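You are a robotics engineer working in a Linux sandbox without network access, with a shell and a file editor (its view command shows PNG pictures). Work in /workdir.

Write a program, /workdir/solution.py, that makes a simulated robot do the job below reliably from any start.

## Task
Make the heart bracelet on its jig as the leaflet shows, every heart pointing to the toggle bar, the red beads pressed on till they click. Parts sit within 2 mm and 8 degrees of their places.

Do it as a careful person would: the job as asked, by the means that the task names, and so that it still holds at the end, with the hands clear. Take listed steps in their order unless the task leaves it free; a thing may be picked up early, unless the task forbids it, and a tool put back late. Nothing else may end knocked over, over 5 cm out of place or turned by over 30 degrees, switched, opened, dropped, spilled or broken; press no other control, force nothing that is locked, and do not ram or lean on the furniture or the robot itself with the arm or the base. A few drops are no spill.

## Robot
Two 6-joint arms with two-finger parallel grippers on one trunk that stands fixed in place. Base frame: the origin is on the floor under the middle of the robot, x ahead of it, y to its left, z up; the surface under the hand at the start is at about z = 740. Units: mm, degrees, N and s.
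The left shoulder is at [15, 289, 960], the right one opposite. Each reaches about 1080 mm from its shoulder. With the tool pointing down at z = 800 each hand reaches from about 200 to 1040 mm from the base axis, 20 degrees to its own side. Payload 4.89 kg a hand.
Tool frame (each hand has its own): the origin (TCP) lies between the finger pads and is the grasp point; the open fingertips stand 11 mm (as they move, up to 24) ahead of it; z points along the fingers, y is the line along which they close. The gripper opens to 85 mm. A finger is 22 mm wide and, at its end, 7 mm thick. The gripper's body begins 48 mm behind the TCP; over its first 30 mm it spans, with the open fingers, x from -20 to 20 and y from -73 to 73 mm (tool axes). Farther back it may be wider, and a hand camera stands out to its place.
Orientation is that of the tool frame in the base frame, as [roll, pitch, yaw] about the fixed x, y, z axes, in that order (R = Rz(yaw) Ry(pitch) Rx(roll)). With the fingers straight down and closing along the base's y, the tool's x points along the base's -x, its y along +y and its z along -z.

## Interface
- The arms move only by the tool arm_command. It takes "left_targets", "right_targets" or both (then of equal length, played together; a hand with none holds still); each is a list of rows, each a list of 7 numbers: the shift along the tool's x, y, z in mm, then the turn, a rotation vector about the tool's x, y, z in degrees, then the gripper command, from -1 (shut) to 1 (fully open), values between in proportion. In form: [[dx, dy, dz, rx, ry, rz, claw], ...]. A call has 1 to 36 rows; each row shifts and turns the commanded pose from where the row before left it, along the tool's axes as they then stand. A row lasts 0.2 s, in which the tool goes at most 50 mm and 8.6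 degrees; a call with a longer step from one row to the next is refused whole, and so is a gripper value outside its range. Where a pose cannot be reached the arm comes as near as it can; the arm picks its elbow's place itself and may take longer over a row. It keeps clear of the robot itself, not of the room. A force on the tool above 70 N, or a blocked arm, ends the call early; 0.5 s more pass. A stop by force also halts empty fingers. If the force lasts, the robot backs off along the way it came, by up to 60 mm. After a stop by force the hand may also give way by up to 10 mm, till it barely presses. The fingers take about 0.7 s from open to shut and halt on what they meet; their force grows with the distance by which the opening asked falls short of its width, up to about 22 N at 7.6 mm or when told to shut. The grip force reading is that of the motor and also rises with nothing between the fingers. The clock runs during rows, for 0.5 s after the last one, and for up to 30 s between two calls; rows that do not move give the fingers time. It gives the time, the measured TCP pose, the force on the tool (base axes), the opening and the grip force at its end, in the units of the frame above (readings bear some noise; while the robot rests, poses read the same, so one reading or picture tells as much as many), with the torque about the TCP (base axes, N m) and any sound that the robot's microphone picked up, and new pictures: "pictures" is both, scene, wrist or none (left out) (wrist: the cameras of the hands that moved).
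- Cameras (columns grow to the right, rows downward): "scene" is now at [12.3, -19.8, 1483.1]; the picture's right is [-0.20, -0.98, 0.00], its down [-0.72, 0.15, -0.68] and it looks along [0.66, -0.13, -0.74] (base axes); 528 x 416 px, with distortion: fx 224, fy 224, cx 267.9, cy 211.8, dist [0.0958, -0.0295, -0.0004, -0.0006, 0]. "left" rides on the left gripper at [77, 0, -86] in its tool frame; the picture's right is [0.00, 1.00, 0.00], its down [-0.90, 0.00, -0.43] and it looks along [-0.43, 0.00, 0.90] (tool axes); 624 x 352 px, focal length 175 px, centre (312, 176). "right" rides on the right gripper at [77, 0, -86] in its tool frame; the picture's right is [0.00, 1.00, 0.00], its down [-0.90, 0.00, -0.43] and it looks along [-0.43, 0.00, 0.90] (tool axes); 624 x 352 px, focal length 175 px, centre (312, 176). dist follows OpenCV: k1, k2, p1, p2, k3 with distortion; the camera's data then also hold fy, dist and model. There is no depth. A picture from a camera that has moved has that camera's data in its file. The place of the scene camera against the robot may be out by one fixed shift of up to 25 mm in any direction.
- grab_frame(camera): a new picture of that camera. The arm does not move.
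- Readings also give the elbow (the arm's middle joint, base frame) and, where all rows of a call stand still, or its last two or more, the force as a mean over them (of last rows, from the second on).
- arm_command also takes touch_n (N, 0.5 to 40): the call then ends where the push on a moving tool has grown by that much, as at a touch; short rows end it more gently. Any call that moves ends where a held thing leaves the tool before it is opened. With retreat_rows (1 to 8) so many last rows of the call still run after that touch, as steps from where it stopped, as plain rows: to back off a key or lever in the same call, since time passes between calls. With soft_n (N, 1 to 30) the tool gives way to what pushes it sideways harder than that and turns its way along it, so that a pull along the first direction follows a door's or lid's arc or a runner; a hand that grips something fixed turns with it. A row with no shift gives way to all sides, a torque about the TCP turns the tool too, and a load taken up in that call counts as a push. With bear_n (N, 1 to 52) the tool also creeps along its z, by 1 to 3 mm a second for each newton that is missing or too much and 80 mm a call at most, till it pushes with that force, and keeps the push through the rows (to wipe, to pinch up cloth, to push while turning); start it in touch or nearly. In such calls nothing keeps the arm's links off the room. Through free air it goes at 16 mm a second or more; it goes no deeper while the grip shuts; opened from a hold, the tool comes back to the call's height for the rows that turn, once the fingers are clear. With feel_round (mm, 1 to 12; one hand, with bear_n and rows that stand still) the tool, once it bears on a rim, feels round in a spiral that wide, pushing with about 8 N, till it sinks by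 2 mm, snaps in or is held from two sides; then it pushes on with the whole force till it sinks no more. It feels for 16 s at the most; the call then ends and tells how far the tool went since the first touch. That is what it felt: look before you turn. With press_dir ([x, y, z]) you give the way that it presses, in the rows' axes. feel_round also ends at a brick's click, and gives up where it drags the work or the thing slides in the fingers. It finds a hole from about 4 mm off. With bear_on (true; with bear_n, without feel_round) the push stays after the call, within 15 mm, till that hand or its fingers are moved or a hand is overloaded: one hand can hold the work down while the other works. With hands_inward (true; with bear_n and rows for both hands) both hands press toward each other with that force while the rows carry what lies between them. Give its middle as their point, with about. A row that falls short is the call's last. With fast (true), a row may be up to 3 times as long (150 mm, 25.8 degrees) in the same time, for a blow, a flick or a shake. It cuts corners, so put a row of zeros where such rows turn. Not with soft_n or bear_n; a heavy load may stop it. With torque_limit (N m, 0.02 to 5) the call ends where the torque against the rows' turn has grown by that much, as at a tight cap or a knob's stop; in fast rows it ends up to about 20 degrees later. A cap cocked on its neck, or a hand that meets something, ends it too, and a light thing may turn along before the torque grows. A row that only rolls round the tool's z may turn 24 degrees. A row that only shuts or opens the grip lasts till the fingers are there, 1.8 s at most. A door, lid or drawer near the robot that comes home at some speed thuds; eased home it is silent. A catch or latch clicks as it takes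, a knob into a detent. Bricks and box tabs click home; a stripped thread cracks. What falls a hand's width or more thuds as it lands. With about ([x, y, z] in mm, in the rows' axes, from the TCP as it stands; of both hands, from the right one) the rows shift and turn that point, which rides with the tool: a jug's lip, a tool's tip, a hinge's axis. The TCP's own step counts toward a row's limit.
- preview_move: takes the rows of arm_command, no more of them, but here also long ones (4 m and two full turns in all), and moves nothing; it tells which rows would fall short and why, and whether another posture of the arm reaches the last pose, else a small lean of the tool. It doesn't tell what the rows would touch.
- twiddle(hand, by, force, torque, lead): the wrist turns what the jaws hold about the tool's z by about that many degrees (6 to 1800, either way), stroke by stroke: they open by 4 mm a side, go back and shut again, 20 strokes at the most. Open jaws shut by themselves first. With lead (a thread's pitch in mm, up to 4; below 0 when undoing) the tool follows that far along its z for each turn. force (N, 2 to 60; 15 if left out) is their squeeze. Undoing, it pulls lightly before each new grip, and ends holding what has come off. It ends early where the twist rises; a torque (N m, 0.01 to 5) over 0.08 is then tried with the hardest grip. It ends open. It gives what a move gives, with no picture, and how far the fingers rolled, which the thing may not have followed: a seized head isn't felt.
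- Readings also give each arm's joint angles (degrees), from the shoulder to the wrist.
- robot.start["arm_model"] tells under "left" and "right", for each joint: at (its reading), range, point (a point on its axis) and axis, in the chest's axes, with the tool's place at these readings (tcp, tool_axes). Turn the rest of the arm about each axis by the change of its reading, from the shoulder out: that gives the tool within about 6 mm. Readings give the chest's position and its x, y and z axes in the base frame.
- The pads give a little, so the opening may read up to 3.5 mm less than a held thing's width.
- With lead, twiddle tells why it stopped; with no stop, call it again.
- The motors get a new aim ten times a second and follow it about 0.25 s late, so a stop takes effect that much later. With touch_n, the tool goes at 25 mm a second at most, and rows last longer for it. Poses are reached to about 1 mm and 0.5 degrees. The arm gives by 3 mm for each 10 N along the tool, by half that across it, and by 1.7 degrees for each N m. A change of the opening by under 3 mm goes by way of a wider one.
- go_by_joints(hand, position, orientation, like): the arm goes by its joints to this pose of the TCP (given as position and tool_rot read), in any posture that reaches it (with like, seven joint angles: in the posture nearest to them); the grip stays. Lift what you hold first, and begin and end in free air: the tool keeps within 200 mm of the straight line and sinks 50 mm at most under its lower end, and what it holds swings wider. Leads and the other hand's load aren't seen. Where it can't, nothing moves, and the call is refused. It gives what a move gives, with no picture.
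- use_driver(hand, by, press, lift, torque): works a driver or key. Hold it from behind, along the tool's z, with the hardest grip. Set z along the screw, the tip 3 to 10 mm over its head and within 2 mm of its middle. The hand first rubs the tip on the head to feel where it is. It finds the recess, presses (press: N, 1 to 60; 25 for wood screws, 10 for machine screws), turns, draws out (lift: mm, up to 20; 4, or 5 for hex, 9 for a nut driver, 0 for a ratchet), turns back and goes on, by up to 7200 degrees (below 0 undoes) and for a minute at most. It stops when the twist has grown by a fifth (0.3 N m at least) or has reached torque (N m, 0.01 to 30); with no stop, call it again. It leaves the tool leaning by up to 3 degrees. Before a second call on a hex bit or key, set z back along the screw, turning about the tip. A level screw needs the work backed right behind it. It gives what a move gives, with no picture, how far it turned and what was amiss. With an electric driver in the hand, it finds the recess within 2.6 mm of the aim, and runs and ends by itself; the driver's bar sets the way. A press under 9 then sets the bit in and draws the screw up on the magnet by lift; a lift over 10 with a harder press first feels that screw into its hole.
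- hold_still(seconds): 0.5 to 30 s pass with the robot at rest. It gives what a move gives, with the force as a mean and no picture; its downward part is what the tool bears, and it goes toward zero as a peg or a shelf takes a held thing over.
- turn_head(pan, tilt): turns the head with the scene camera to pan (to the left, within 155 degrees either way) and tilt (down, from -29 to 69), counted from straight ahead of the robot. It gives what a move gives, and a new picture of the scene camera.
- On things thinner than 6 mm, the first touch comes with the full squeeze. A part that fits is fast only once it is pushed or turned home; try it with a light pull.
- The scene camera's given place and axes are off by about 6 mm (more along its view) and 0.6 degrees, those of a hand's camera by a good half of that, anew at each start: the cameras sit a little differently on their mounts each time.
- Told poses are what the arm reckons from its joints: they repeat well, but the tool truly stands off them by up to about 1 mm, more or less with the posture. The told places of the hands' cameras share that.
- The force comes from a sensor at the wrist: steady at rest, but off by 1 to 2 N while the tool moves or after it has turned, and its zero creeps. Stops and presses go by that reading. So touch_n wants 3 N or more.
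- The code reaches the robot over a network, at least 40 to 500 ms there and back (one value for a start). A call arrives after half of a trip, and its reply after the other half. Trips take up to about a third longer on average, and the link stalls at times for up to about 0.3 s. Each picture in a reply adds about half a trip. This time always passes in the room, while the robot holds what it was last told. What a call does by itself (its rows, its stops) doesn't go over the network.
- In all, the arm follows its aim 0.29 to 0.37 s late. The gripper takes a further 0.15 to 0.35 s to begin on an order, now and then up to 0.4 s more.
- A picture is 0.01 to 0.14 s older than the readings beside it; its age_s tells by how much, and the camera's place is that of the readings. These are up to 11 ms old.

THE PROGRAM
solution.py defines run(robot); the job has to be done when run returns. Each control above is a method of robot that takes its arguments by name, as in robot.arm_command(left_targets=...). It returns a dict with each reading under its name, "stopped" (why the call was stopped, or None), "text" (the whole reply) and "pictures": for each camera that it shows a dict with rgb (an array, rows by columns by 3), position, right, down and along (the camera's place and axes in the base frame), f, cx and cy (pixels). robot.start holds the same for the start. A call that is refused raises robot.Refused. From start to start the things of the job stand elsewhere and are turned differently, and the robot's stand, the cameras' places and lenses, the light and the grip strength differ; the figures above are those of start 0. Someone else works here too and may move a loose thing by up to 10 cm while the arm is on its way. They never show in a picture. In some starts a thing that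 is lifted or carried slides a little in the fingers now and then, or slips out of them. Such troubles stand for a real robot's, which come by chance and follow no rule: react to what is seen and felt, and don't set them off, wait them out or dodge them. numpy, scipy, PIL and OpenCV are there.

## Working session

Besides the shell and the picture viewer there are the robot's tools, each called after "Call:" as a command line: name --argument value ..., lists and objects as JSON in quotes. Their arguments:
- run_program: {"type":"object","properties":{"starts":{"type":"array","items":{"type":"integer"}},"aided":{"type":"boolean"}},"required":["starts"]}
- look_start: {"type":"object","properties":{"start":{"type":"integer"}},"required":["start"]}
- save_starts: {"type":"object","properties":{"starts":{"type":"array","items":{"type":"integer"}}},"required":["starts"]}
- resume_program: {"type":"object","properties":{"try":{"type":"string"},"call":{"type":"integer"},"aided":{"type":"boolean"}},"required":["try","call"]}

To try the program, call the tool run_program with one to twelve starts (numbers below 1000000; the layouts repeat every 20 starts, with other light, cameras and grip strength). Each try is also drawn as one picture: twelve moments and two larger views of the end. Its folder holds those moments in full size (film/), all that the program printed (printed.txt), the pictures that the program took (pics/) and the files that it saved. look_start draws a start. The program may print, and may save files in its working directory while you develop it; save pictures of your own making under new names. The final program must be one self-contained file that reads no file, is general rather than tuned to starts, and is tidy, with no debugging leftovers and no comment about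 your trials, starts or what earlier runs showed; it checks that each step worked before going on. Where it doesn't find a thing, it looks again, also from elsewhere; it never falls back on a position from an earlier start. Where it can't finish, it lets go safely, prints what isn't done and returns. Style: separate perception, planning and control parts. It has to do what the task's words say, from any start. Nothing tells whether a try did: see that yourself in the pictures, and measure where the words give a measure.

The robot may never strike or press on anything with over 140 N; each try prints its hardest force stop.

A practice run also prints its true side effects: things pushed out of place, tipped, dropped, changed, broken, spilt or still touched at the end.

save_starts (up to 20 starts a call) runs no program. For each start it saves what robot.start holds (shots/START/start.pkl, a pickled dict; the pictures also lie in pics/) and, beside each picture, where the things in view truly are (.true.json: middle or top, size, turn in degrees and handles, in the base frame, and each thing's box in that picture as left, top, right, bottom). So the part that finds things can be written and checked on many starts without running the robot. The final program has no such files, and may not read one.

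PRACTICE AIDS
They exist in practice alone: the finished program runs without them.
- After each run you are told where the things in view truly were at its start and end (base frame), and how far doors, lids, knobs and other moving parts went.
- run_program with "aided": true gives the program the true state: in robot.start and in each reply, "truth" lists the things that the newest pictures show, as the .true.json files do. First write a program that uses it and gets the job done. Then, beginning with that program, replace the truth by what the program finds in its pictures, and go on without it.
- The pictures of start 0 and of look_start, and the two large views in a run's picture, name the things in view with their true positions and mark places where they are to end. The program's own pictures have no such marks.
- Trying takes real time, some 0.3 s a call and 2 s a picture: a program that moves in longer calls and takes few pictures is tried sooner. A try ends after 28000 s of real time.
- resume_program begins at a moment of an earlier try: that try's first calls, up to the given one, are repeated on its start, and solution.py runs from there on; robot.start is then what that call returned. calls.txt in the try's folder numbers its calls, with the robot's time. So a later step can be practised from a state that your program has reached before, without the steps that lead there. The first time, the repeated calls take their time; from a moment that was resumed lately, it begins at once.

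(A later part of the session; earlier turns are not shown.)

Call:
run_program --starts '[200,201,202,203,204,205,210,211,212,214,207,219]'

```text
start 200: the program ran to its end; ended at 917 s after 423 calls; force stops 0; side effects: none; picture: runs/046_start200/film.png
truly, at the start (base frame, mm): gold heart link middle [815.0, 155.0, 762.0], turned -180.0 degrees; copper heart link middle [815.0, 95.0, 762.0], turned -180.0 degrees; silver heart link middle [815.0, 35.0, 762.0], turned -180.0 degrees; copper heart link middle [735.0, 125.0, 762.0], turned -180.0 degrees; gold heart link middle [735.0, 65.0, 762.0], turned -180.0 degrees; toggle ring middle [735.0, 185.0, 762.0], turned -180.0 degrees; cap bead middle [815.0, -470.0, 766.0], turned -90.0 degrees; bracelet jig middle [790.0, -130.0, 765.0], turned -90.0 degrees; work board middle [800.0, -130.0, 750.0], turned -90.0 degrees
truly, at the end (base frame, mm): link stud middle [790.0, -49.0, 783.0], turned -90.0 degrees; gold heart link middle [790.0, -65.0, 780.0], turned -90.0 degrees; copper heart link middle [790.0, -98.0, 782.0], turned -90.0 degrees; silver heart link middle [790.0, -130.0, 780.0], turned -90.0 degrees; copper heart link middle [790.0, -162.0, 782.0], turned -90.0 degrees; gold heart link middle [790.0, -193.0, 780.0], turned -90.0 degrees; toggle bar middle [790.0, -217.0, 782.0], turned -90.0 degrees; toggle ring middle [791.0, -40.0, 782.0], turned 86.0 degrees; cap bead middle [790.0, -49.0, 788.0], turned -90.0 degrees; cap bead middle [790.0, -82.0, 788.0], turned -78.0 degrees
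The bracelet is done.

start 201: the program ran to its end; ended at 811 s after 493 calls; force stops 0; side effects: none; picture: runs/046_start201/film.png
truly, at the start (base frame, mm): link stud middle [585.0, -198.0, 765.0], turned -90.0 degrees; link stud middle [585.0, -234.0, 765.0], turned -90.0 degrees; link stud middle [585.0, -270.0, 765.0], turned -90.0 degrees; gold heart link middle [665.0, 355.0, 762.0], turned -180.0 degrees; copper heart link middle [665.0, 295.0, 762.0], turned -180.0 degrees; silver heart link middle [665.0, 235.0, 762.0], turned -180.0 degrees; copper heart link middle [585.0, 325.0, 762.0], turned -180.0 degrees; gold heart link middle [585.0, 265.0, 762.0], turned -180.0 degrees; toggle bar middle [587.0, 205.0, 762.0], turned -180.0 degrees; toggle ring middle [585.0, 385.0, 762.0], turned 180.0 degrees; cap bead middle [665.0, -90.0, 766.0], turned -90.0 degrees; cap bead middle [665.0, -126.0, 766.0], turned -90.0 degrees; cap bead middle [665.0, -162.0, 766.0], turned -90.0 degrees; cap bead middle [665.0, -198.0, 766.0], turned -90.0 degrees; cap bead middle [665.0, -234.0, 766.0], turned -90.0 degrees; cap bead middle [665.0, -270.0, 766.0], turned -90.0 degrees
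truly, at the end (base frame, mm): link stud middle [640.0, 54.0, 783.0], turned -88.0 degrees; link stud middle [640.0, 22.0, 783.0], turned -90.0 degrees; link stud middle [640.0, -10.0, 783.0], turned -90.0 degrees; gold heart link middle [640.0, 134.0, 780.0], turned -90.0 degrees; copper heart link middle [640.0, 102.0, 782.0], turned -91.0 degrees; silver heart link middle [640.0, 70.0, 780.0], turned -90.0 degrees; copper heart link middle [640.0, 38.0, 782.0], turned -91.0 degrees; gold heart link middle [641.0, 6.0, 780.0], turned -90.0 degrees; toggle bar middle [640.0, -17.0, 782.0], turned -90.0 degrees; cap bead middle [640.0, 150.0, 788.0], turned -90.0 degrees; cap bead middle [640.0, 118.0, 788.0], turned -90.0 degrees; cap bead middle [640.0, 86.0, 788.0], turned -90.0 degrees; cap bead middle [640.0, 54.0, 788.0], turned -90.0 degrees; cap bead middle [640.0, 22.0, 788.0], turned -90.0 degrees; cap bead middle [640.0, -10.0, 788.0], turned -90.0 degrees; teal t-shirt middle [487.0, -720.0, 762.0], its own corners (two of the hem, then the upper outer ends) [[436.0, -743.0, 743.0], [491.0, -714.0, 742.0], [519.0, -782.0, 741.0], [443.0, -605.0, 741.0]], the middle of its top edge [532.0, -685.0, 742.0], 22% lying open
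The bracelet is done.

start 202: the program ran to its end; ended at 1022 s after 496 calls; force stops 0; side effects: none; picture: runs/046_start202/film.png
truly, at the start (base frame, mm): gold heart link middle [815.0, 205.0, 762.0], turned -180.0 degrees; copper heart link middle [815.0, 145.0, 762.0], turned -180.0 degrees; silver heart link middle [815.0, 85.0, 762.0], turned -180.0 degrees; copper heart link middle [735.0, 175.0, 762.0], turned -180.0 degrees; gold heart link middle [735.0, 115.0, 762.0], turned -180.0 degrees; toggle bar middle [737.0, 55.0, 762.0], turned -180.0 degrees; toggle ring middle [735.0, 235.0, 762.0], turned -180.0 degrees; cap bead middle [815.0, -276.0, 766.0], turned -90.0 degrees; cap bead middle [815.0, -312.0, 766.0], turned -90.0 degrees; cap bead middle [815.0, -348.0, 766.0], turned -90.0 degrees; cap bead middle [815.0, -384.0, 766.0], turned -90.0 degrees; cap bead middle [815.0, -420.0, 766.0], turned -90.0 degrees; bracelet jig middle [790.0, -80.0, 765.0], turned -90.0 degrees; work board middle [800.0, -80.0, 750.0], turned -90.0 degrees
truly, at the end (base frame, mm): link stud middle [790.0, 0.0, 783.0], turned -104.0 degrees; link stud middle [790.0, -31.0, 783.0], turned -90.0 degrees; link stud middle [790.0, -63.0, 783.0], turned -90.0 degrees; link stud middle [790.0, -95.0, 783.0], turned -90.0 degrees; link stud middle [790.0, -127.0, 783.0], turned -89.0 degrees; link stud middle [790.0, -160.0, 783.0], turned -90.0 degrees; gold heart link middle [790.0, -16.0, 780.0], turned -90.0 degrees; copper heart link middle [790.0, -48.0, 782.0], turned -90.0 degrees; silver heart link middle [790.0, -79.0, 780.0], turned -90.0 degrees; copper heart link middle [790.0, -111.0, 782.0], turned -90.0 degrees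; gold heart link middle [790.0, -143.0, 780.0], turned -90.0 degrees; toggle bar middle [790.0, -166.0, 782.0], turned -90.0 degrees; toggle ring middle [790.0, 9.0, 782.0], turned 90.0 degrees; cap bead middle [790.0, 0.0, 788.0], turned -90.0 degrees
Trying again: the gold stud slipped out of the fingers
Trying again: the stud did not find its pocket
The bracelet is done.

start 203: the program ran to its end; ended at 746 s after 413 calls; force stops 0; side effects: none; picture: runs/046_start203/film.png
truly, at the start (base frame, mm): link stud middle [635.0, -140.0, 765.0], turned -90.0 degrees; link stud middle [635.0, -248.0, 765.0], turned -90.0 degrees; link stud middle [635.0, -284.0, 765.0], turned -90.0 degrees; link stud middle [635.0, -320.0, 765.0], turned -90.0 degrees; gold heart link middle [715.0, 305.0, 762.0], turned -180.0 degrees; copper heart link middle [715.0, 245.0, 762.0], turned -180.0 degrees; silver heart link middle [715.0, 185.0, 762.0], turned -180.0 degrees; copper heart link middle [635.0, 275.0, 762.0], turned -180.0 degrees; gold heart link middle [635.0, 215.0, 762.0], turned -180.0 degrees; toggle bar middle [637.0, 155.0, 762.0], turned -180.0 degrees; toggle ring middle [635.0, 335.0, 762.0], turned -180.0 degrees; cap bead middle [715.0, -140.0, 766.0], turned -90.0 degrees; cap bead middle [715.0, -184.0, 766.0], turned -33.0 degrees; cap bead middle [715.0, -212.0, 766.0], turned -90.0 degrees; cap bead middle [715.0, -248.0, 766.0], turned -90.0 degrees; cap bead middle [715.0, -284.0, 766.0], turned -90.0 degrees
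truly, at the end (base frame, mm): link stud middle [690.0, 101.0, 783.0], turned -90.0 degrees; link stud middle [690.0, 69.0, 783.0], turned -90.0 degrees; link stud middle [690.0, 37.0, 783.0], turned -90.0 degrees; link stud middle [690.0, 5.0, 783.0], turned -90.0 degrees; link stud middle [690.0, -28.0, 783.0], turned -90.0 degrees; link stud middle [690.0, -59.0, 783.0], turned -90.0 degrees; gold heart link middle [690.0, 84.0, 780.0], turned -90.0 degrees; copper heart link middle [690.0, 52.0, 782.0], turned -90.0 degrees; silver heart link middle [690.0, 20.0, 780.0], turned -90.0 degrees; copper heart link middle [690.0, -12.0, 782.0], turned -90.0 degrees; gold heart link middle [690.0, -44.0, 780.0], turned -90.0 degrees; toggle bar middle [690.0, -67.0, 782.0], turned -90.0 degrees; toggle ring middle [690.0, 109.0, 782.0], turned 90.0 degrees; cap bead middle [690.0, 101.0, 788.0], turned -90.0 degrees; cap bead middle [690.0, 69.0, 788.0], turned -32.0 degrees; cap bead middle [690.0, 37.0, 788.0], turned -90.0 degrees
The bracelet is done.

start 204: the program ran to its end; ended at 893 s after 436 calls; force stops 0; side effects: none; picture: runs/046_start204/film.png
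truly, at the start (base frame, mm): link stud middle [585.0, -240.0, 765.0], turned -90.0 degrees; link stud middle [585.0, -276.0, 765.0], turned -90.0 degrees; link stud middle [585.0, -312.0, 765.0], turned -90.0 degrees; link stud middle [585.0, -348.0, 765.0], turned -90.0 degrees; link stud middle [585.0, -384.0, 765.0], turned -90.0 degrees; link stud middle [585.0, -420.0, 765.0], turned -90.0 degrees; gold heart link middle [665.0, 205.0, 762.0], turned -180.0 degrees; copper heart link middle [665.0, 145.0, 762.0], turned -180.0 degrees; silver heart link middle [665.0, 85.0, 762.0], turned -180.0 degrees; copper heart link middle [585.0, 175.0, 762.0], turned -180.0 degrees; gold heart link middle [585.0, 115.0, 762.0], turned -180.0 degrees; toggle bar middle [587.0, 55.0, 762.0], turned -180.0 degrees; toggle ring middle [585.0, 235.0, 762.0], turned -180.0 degrees; cap bead middle [665.0, -240.0, 766.0], turned -90.0 degrees; cap bead middle [665.0, -276.0, 766.0], turned -90.0 degrees; cap bead middle [665.0, -312.0, 766.0], turned -90.0 degrees
truly, at the end (base frame, mm): link stud middle [640.0, 1.0, 783.0], turned -90.0 degrees; link stud middle [640.0, -32.0, 783.0], turned -90.0 degrees; link stud middle [640.0, -64.0, 783.0], turned -85.0 degrees; link stud middle [640.0, -96.0, 783.0], turned -90.0 degrees; link stud middle [640.0, -128.0, 783.0], turned -90.0 degrees; link stud middle [640.0, -160.0, 783.0], turned -89.0 degrees; gold heart link middle [640.0, -16.0, 780.0], turned -90.0 degrees; copper heart link middle [641.0, -48.0, 782.0], turned -90.0 degrees; silver heart link middle [640.0, -80.0, 780.0], turned -89.0 degrees; copper heart link middle [640.0, -112.0, 782.0], turned -90.0 degrees; gold heart link middle [640.0, -144.0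, 780.0], turned -90.0 degrees; toggle bar middle [640.0, -167.0, 782.0], turned -92.0 degrees; toggle ring middle [641.0, 9.0, 782.0], turned 88.0 degrees; cap bead middle [640.0, 1.0, 788.0], turned -90.0 degrees; cap bead middle [640.0, -32.0, 788.0], turned -81.0 degrees; cap bead middle [640.0, -64.0, 788.0], turned -90.0 degrees
Trying again: the gold stud slipped out of the fingers
The bracelet is done.

start 205: the program ran to its end; ended at 1065 s after 545 calls; force stops 0; side effects: none; picture: runs/046_start205/film.png
truly, at the start (base frame, mm): gold heart link middle [765.0, 205.0, 762.0], turned -180.0 degrees; copper heart link middle [765.0, 145.0, 762.0], turned -180.0 degrees; silver heart link middle [765.0, 85.0, 762.0], turned -180.0 degrees; copper heart link middle [685.0, 175.0, 762.0], turned -180.0 degrees; gold heart link middle [685.0, 115.0, 762.0], turned -180.0 degrees; toggle bar middle [687.0, 55.0, 762.0], turned -180.0 degrees; toggle ring middle [685.0, 235.0, 762.0], turned -180.0 degrees; cap bead middle [765.0, -312.0, 766.0], turned -90.0 degrees; cap bead middle [765.0, -420.0, 766.0], turned -90.0 degrees; bracelet jig middle [740.0, -80.0, 765.0], turned -90.0 degrees; work board middle [750.0, -80.0, 750.0], turned -90.0 degrees
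truly, at the end (base frame, mm): link stud middle [740.0, 0.0, 783.0], turned -90.0 degrees; link stud middle [740.0, -32.0, 783.0], turned -90.0 degrees; link stud middle [740.0, -64.0, 783.0], turned -89.0 degrees; link stud middle [740.0, -96.0, 783.0], turned -90.0 degrees; link stud middle [740.0, -128.0, 783.0], turned -87.0 degrees; link stud middle [740.0, -160.0, 783.0], turned -101.0 degrees; gold heart link middle [740.0, -16.0, 780.0], turned -90.0 degrees; copper heart link middle [741.0, -48.0, 782.0], turned -90.0 degrees; silver heart link middle [740.0, -80.0, 780.0], turned -90.0 degrees; copper heart link middle [741.0, -112.0, 782.0], turned -90.0 degrees; gold heart link middle [741.0, -144.0, 780.0], turned -90.0 degrees; toggle bar middle [740.0, -166.0, 782.0], turned -90.0 degrees; toggle ring middle [740.0, 9.0, 782.0], turned 90.0 degrees; cap bead middle [740.0, 0.0, 788.0], turned -90.0 degrees; cap bead middle [740.0, -32.0, 788.0], turned -66.0 degrees; cap bead middle [740.0, -64.0, 788.0], turned -90.0 degrees
Trying again: the gold stud slipped out of the fingers
Trying again: the gold stud slipped out of the fingers
The bracelet is done.

start 210: the program ran to its end; ended at 902 s after 493 calls; force stops 0; side effects: none; picture: runs/046_start210/film.png
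truly, at the start (base frame, mm): gold heart link middle [815.0, 355.0, 762.0], turned -180.0 degrees; copper heart link middle [815.0, 295.0, 762.0], turned -180.0 degrees; silver heart link middle [815.0, 235.0, 762.0], turned -180.0 degrees; copper heart link middle [735.0, 325.0, 762.0], turned -180.0 degrees; gold heart link middle [735.0, 265.0, 762.0], turned -180.0 degrees; toggle bar middle [737.0, 205.0, 762.0], turned -180.0 degrees; toggle ring middle [735.0, 385.0, 762.0], turned 180.0 degrees; cap bead middle [815.0, -90.0, 766.0], turned -90.0 degrees; cap bead middle [815.0, -126.0, 766.0], turned -90.0 degrees; cap bead middle [815.0, -162.0, 766.0], turned -90.0 degrees; cap bead middle [815.0, -198.0, 766.0], turned -90.0 degrees; cap bead middle [815.0, -234.0, 766.0], turned -90.0 degrees; cap bead middle [815.0, -270.0, 766.0], turned -90.0 degrees; bracelet jig middle [790.0, 70.0, 765.0], turned -90.0 degrees; work board middle [800.0, 70.0, 750.0], turned -90.0 degrees
truly, at the end (base frame, mm): link stud middle [790.0, 150.0, 783.0], turned -89.0 degrees; link stud middle [790.0, 118.0, 783.0], turned -90.0 degrees; link stud middle [790.0, 86.0, 783.0], turned -90.0 degrees; link stud middle [790.0, 54.0, 783.0], turned -90.0 degrees; link stud middle [790.0, 22.0, 783.0], turned -90.0 degrees; link stud middle [790.0, -10.0, 783.0], turned -90.0 degrees; gold heart link middle [790.0, 134.0, 780.0], turned -91.0 degrees; copper heart link middle [790.0, 102.0, 782.0], turned -90.0 degrees; silver heart link middle [790.0, 70.0, 780.0], turned -90.0 degrees; copper heart link middle [790.0, 38.0, 782.0], turned -90.0 degrees; gold heart link middle [790.0, 6.0, 780.0], turned -90.0 degrees; toggle bar middle [790.0, -17.0, 782.0],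 turned -91.0 degrees; toggle ring middle [791.0, 159.0, 782.0], turned 89.0 degrees; cap bead middle [790.0, 150.0, 788.0], turned -90.0 degrees; cap bead middle [790.0, 118.0, 788.0], turned -90.0 degrees; cap bead middle [790.0, 86.0, 788.0], turned -90.0 degrees
The bracelet is done.

start 211: the program ran to its end; ended at 870 s after 454 calls; force stops 0; side effects: none; picture: runs/046_start211/film.png
truly, at the start (base frame, mm): gold heart link middle [765.0, 155.0, 762.0], turned -180.0 degrees; copper heart link middle [765.0, 95.0, 762.0], turned -180.0 degrees; silver heart link middle [765.0, 35.0, 762.0], turned -180.0 degrees; copper heart link middle [685.0, 125.0, 762.0], turned -180.0 degrees; gold heart link middle [685.0, 65.0, 762.0], turned -180.0 degrees; toggle bar middle [687.0, 5.0, 762.0], turned -180.0 degrees; toggle ring middle [685.0, 185.0, 762.0], turned 180.0 degrees; cap bead middle [765.0, -290.0, 766.0], turned -90.0 degrees; cap bead middle [765.0, -326.0, 766.0], turned -90.0 degrees; cap bead middle [765.0, -362.0, 766.0], turned -90.0 degrees; cap bead middle [765.0, -398.0, 766.0], turned -90.0 degrees; cap bead middle [765.0, -434.0, 766.0], turned -90.0 degrees; cap bead middle [765.0, -470.0, 766.0], turned -90.0 degrees; bracelet jig middle [740.0, -130.0, 765.0], turned -90.0 degrees; work board middle [750.0, -130.0, 750.0], turned -90.0 degrees
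truly, at the end (base frame, mm): link stud middle [740.0, -50.0, 783.0], turned -90.0 degrees; link stud middle [740.0, -82.0, 783.0], turned -91.0 degrees; link stud middle [740.0, -114.0, 783.0], turned -90.0 degrees; link stud middle [740.0, -178.0, 783.0], turned -90.0 degrees; link stud middle [740.0, -210.0, 783.0], turned -90.0 degrees; link stud middle [740.0, -146.0, 783.0], turned -90.0 degrees; gold heart link middle [740.0, -66.0, 780.0], turned -90.0 degrees; copper heart link middle [740.0, -98.0, 782.0], turned -90.0 degrees; silver heart link middle [740.0, -131.0, 780.0], turned -90.0 degrees; copper heart link middle [740.0, -163.0, 782.0], turned -90.0 degrees; gold heart link middle [740.0, -195.0, 780.0], turned -90.0 degrees; toggle bar middle [740.0, -217.0, 782.0], turned -90.0 degrees; toggle ring middle [740.0, -41.0, 782.0], turned 90.0 degrees; cap bead middle [740.0, -50.0, 788.0], turned -90.0 degrees; cap bead middle [740.0, -82.0, 788.0], turned -90.0 degrees; cap bead middle [740.0, -114.0, 788.0], turned -90.0 degrees
The bracelet is done.

start 212: the program ran to its end; ended at 767 s after 410 calls; force stops 0; side effects: none; picture: runs/046_start212/film.png
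truly, at the start (base frame, mm): gold heart link middle [715.0, 255.0, 762.0], turned -180.0 degrees; copper heart link middle [715.0, 195.0, 762.0], turned -180.0 degrees; silver heart link middle [715.0, 135.0, 762.0], turned -180.0 degrees; copper heart link middle [635.0, 225.0, 762.0], turned -180.0 degrees; gold heart link middle [635.0, 165.0, 762.0], turned -180.0 degrees; toggle bar middle [637.0, 105.0, 762.0], turned -180.0 degrees; toggle ring middle [635.0, 285.0, 762.0], turned -180.0 degrees; cap bead middle [715.0, -190.0, 766.0], turned -90.0 degrees; cap bead middle [715.0, -226.0, 766.0], turned -90.0 degrees; cap bead middle [715.0, -262.0, 766.0], turned -90.0 degrees; cap bead middle [715.0, -298.0, 766.0], turned -90.0 degrees; cap bead middle [715.0, -334.0, 766.0], turned -90.0 degrees; cap bead middle [715.0, -370.0, 766.0], turned -90.0 degrees; bracelet jig middle [690.0, -30.0, 765.0], turned -90.0 degrees; work board middle [700.0, -30.0, 750.0], turned -90.0 degrees
truly, at the end (base frame, mm): link stud middle [690.0, 51.0, 783.0], turned -90.0 degrees; link stud middle [690.0, 19.0, 783.0], turned -90.0 degrees; link stud middle [690.0, -13.0, 783.0], turned -82.0 degrees; link stud middle [690.0, -45.0, 783.0], turned -89.0 degrees; link stud middle [690.0, -77.0, 783.0], turned -90.0 degrees; link stud middle [690.0, -109.0, 783.0], turned -90.0 degrees; gold heart link middle [690.0, 34.0, 780.0], turned -90.0 degrees; copper heart link middle [690.0, 3.0, 782.0], turned -90.0 degrees; silver heart link middle [691.0, -30.0, 780.0], turned -90.0 degrees; copper heart link middle [690.0, -62.0, 782.0], turned -90.0 degrees; gold heart link middle [690.0, -94.0, 780.0], turned -90.0 degrees; toggle bar middle [690.0, -117.0,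 782.0], turned -90.0 degrees; toggle ring middle [690.0, 59.0, 782.0], turned 90.0 degrees; cap bead middle [690.0, 51.0, 788.0], turned -90.0 degrees; cap bead middle [690.0, 19.0, 788.0], turned -90.0 degrees; cap bead middle [690.0, -13.0, 788.0], turned -90.0 degrees
The bracelet is done.

start 214: the program ran to its end; ended at 885 s after 476 calls; force stops 0; side effects: none; picture: runs/046_start214/film.png
truly, at the start (base frame, mm): gold heart link middle [815.0, 355.0, 762.0], turned -180.0 degrees; copper heart link middle [815.0, 295.0, 762.0], turned -180.0 degrees; silver heart link middle [815.0, 235.0, 762.0], turned -180.0 degrees; copper heart link middle [735.0, 325.0, 762.0], turned -180.0 degrees; gold heart link middle [735.0, 265.0, 762.0], turned -180.0 degrees; toggle bar middle [737.0, 205.0, 762.0], turned -180.0 degrees; toggle ring middle [735.0, 385.0, 762.0], turned 180.0 degrees; bracelet jig middle [790.0, 70.0, 765.0], turned -90.0 degrees; work board middle [800.0, 70.0, 750.0], turned -90.0 degrees
truly, at the end (base frame, mm): link stud middle [790.0, 54.0, 783.0], turned -90.0 degrees; link stud middle [790.0, 22.0, 783.0], turned -90.0 degrees; link stud middle [790.0, -10.0, 783.0], turned -91.0 degrees; gold heart link middle [790.0, 134.0, 780.0], turned -90.0 degrees; copper heart link middle [790.0, 102.0, 782.0], turned -90.0 degrees; silver heart link middle [790.0, 70.0, 780.0], turned -90.0 degrees; copper heart link middle [791.0, 38.0, 782.0], turned -90.0 degrees; gold heart link middle [790.0, 6.0, 780.0], turned -90.0 degrees; toggle bar middle [790.0, -17.0, 782.0], turned -90.0 degrees; cap bead middle [790.0, 150.0, 788.0], turned -90.0 degrees; cap bead middle [790.0, 118.0, 788.0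], turned -90.0 degrees; cap bead middle [790.0, 86.0, 788.0], turned -90.0 degrees; cap bead middle [790.0, 54.0, 788.0], turned -90.0 degrees; cap bead middle [790.0, 22.0, 788.0], turned -90.0 degrees; cap bead middle [790.0, -10.0, 788.0], turned -90.0 degrees; teal t-shirt middle [637.0, -720.0, 762.0], its own corners (two of the hem, then the upper outer ends) [[586.0, -743.0, 743.0], [641.0, -714.0, 742.0], [669.0, -782.0, 741.0], [593.0, -605.0, 741.0]], the middle of its top edge [682.0, -685.0, 742.0], 22% lying open
Trying again: the gold stud slipped out of the fingers
The bracelet is done.

start 207: the program ran to its end; ended at 960 s after 459 calls; force stops 0; side effects: none; picture: runs/046_start207/film.png
truly, at the start (base frame, mm): gold heart link middle [815.0, 155.0, 762.0], turned -180.0 degrees; copper heart link middle [815.0, 95.0, 762.0], turned -180.0 degrees; silver heart link middle [815.0, 35.0, 762.0], turned -180.0 degrees; copper heart link middle [735.0, 125.0, 762.0], turned -180.0 degrees; gold heart link middle [735.0, 65.0, 762.0], turned -180.0 degrees; toggle ring middle [735.0, 185.0, 762.0], turned -180.0 degrees; cap bead middle [815.0, -470.0, 766.0], turned -90.0 degrees; bracelet jig middle [790.0, -130.0, 765.0], turned -90.0 degrees; work board middle [800.0, -130.0, 750.0], turned -90.0 degrees
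truly, at the end (base frame, mm): link stud middle [790.0, -50.0, 783.0], turned -90.0 degrees; link stud middle [790.0, -81.0, 783.0], turned -90.0 degrees; link stud middle [790.0, -114.0, 783.0], turned -119.0 degrees; link stud middle [790.0, -145.0, 783.0], turned -116.0 degrees; gold heart link middle [790.0, -66.0, 780.0], turned -90.0 degrees; copper heart link middle [790.0, -98.0, 782.0], turned -90.0 degrees; silver heart link middle [791.0, -129.0, 780.0], turned -90.0 degrees; copper heart link middle [790.0, -161.0, 782.0], turned -90.0 degrees; gold heart link middle [791.0, -194.0, 780.0], turned -90.0 degrees; toggle bar middle [790.0, -217.0, 782.0], turned -90.0 degrees; toggle ring middle [790.0, -41.0, 782.0], turned 90.0 degrees; cap bead middle [790.0, -50.0, 788.0], turned -90.0 degrees
Trying again: the gold stud slipped out of the fingers
The bracelet is done.

start 219: the program ran to its end; ended at 765 s after 443 calls; force stops 0; side effects: none; picture: runs/046_start219/film.png
truly, at the start (base frame, mm): link stud middle [635.0, -190.0, 765.0], turned -90.0 degrees; link stud middle [635.0, -226.0, 765.0], turned -90.0 degrees; link stud middle [635.0, -262.0, 765.0], turned -90.0 degrees; link stud middle [635.0, -298.0, 765.0], turned -90.0 degrees; link stud middle [635.0, -334.0, 765.0], turned -90.0 degrees; link stud middle [635.0, -370.0, 765.0], turned -90.0 degrees; gold heart link middle [715.0, 255.0, 762.0], turned -180.0 degrees; copper heart link middle [715.0, 195.0, 762.0], turned -180.0 degrees; silver heart link middle [715.0, 135.0, 762.0], turned -180.0 degrees; copper heart link middle [635.0, 225.0, 762.0], turned -180.0 degrees; gold heart link middle [635.0, 165.0, 762.0], turned -180.0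 degrees; toggle bar middle [637.0, 105.0, 762.0], turned -180.0 degrees; toggle ring middle [635.0, 285.0, 762.0], turned 180.0 degrees; cap bead middle [715.0, -190.0, 766.0], turned -90.0 degrees; cap bead middle [715.0, -226.0, 766.0], turned -90.0 degrees; cap bead middle [715.0, -262.0, 766.0], turned -90.0 degrees
truly, at the end (base frame, mm): link stud middle [690.0, 50.0, 783.0], turned -89.0 degrees; link stud middle [690.0, 18.0, 783.0], turned -89.0 degrees; link stud middle [690.0, -14.0, 783.0], turned -90.0 degrees; link stud middle [690.0, -46.0, 783.0], turned -90.0 degrees; link stud middle [690.0, -78.0, 783.0], turned -90.0 degrees; link stud middle [690.0, -110.0, 783.0], turned -90.0 degrees; gold heart link middle [691.0, 34.0, 780.0], turned -90.0 degrees; copper heart link middle [691.0, 2.0, 782.0], turned -90.0 degrees; silver heart link middle [690.0, -30.0, 780.0], turned -90.0 degrees; copper heart link middle [691.0, -62.0, 782.0], turned -90.0 degrees; gold heart link middle [690.0, -94.0, 780.0], turned -89.0 degrees; toggle bar middle [690.0, -117.0, 782.0], turned -90.0 degrees; toggle ring middle [690.0, 59.0, 782.0], turned 90.0 degrees; cap bead middle [690.0, 50.0, 788.0], turned -90.0 degrees; cap bead middle [690.0, 18.0, 788.0], turned -90.0 degrees; cap bead middle [690.0, -14.0, 788.0], turned -90.0 degrees
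The bracelet is done.
```

```bash
cd /workdir; cmp solution.py dev/final_046.py && echo same; cat dev/endv.py; python dev/endv.py '046*'; ls runs/046_start200 runs/046_start200/film | head -30
```

```text
same
"""endv.py pattern... : montage of the last overview picture of the jig in each run (seen as from the robot)"""
import sys,glob,json,os,cv2,numpy as np
sys.path.insert(0,'/workdir/dev'); import lg
J={0:(790,-130),7:(790,-130),1:(640,70),2:(790,-80),3:(690,20),4:(640,-80),6:(640,-80),10:(790,70),14:(790,70),11:(740,-130),15:(740,-130)}
J.update({k:(740,-80) for k in (5,8,9,13)}); J.update({k:(690,-30) for k in (12,16,17,18,19)})
ims=[]
for pat in sys.argv[1:]:
  for r in sorted(glob.glob('/workdir/runs/'+pat)):
    j=np.array([*J[int(r.split('start')[1])%20],784.])
    best=None
    for f in sorted(glob.glob(r+'/pics/*_left.json')+glob.glob(r+'/pics/*_right.json'))[::-1][:14]:
        p=json.load(open(f)); pos=np.array(p['position'])
        if abs(pos[1]-j[1])<25 and pos[2]<930: best=f; break
    if not best: print('no view',r); continue
    p={k:np.array(v) for k,v in p.items()}; p['rgb']=cv2.imread(best[:-4]+'png')[...,::-1].copy()
    im,_=lg.Cam(p).rect(j,26,116,0.37); im=np.ascontiguousarray(im)
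    cv2.putText(im,os.path.basename(r),(2,12),0,0.45,(0,255,0),1); ims.append(im)
lg.save(ims,'a.png',2)
runs/046_start200:
calls.txt
film
film.png
pics
printed.txt
solution.py

runs/046_start200/film:
00_0s.png
01_40s.png
02_75s.png
03_113s.png
04_162s.png
05_226s.png
06_281s.png
07_395s.png
08_551s.png
09_719s.png
10_798s.png
11_917s.png
```

View /workdir/pics/a.png

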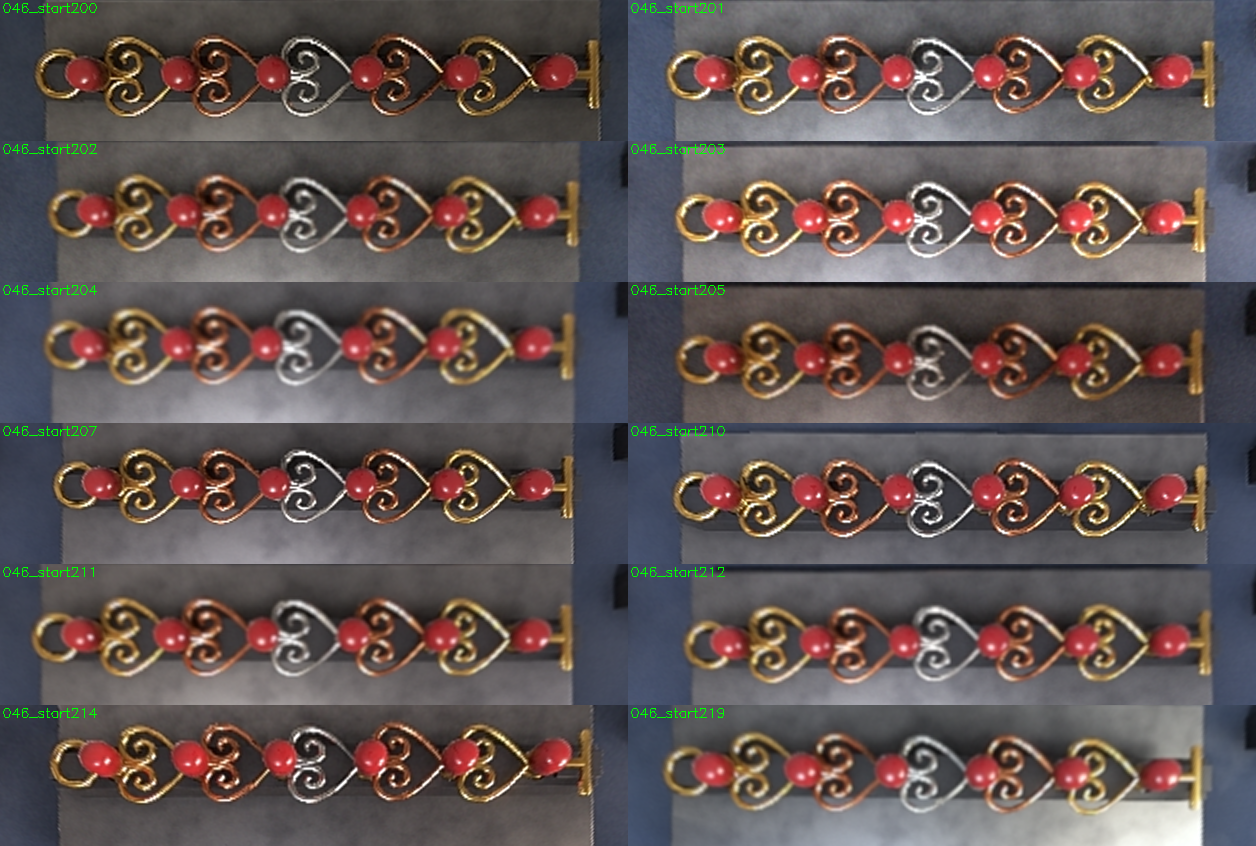

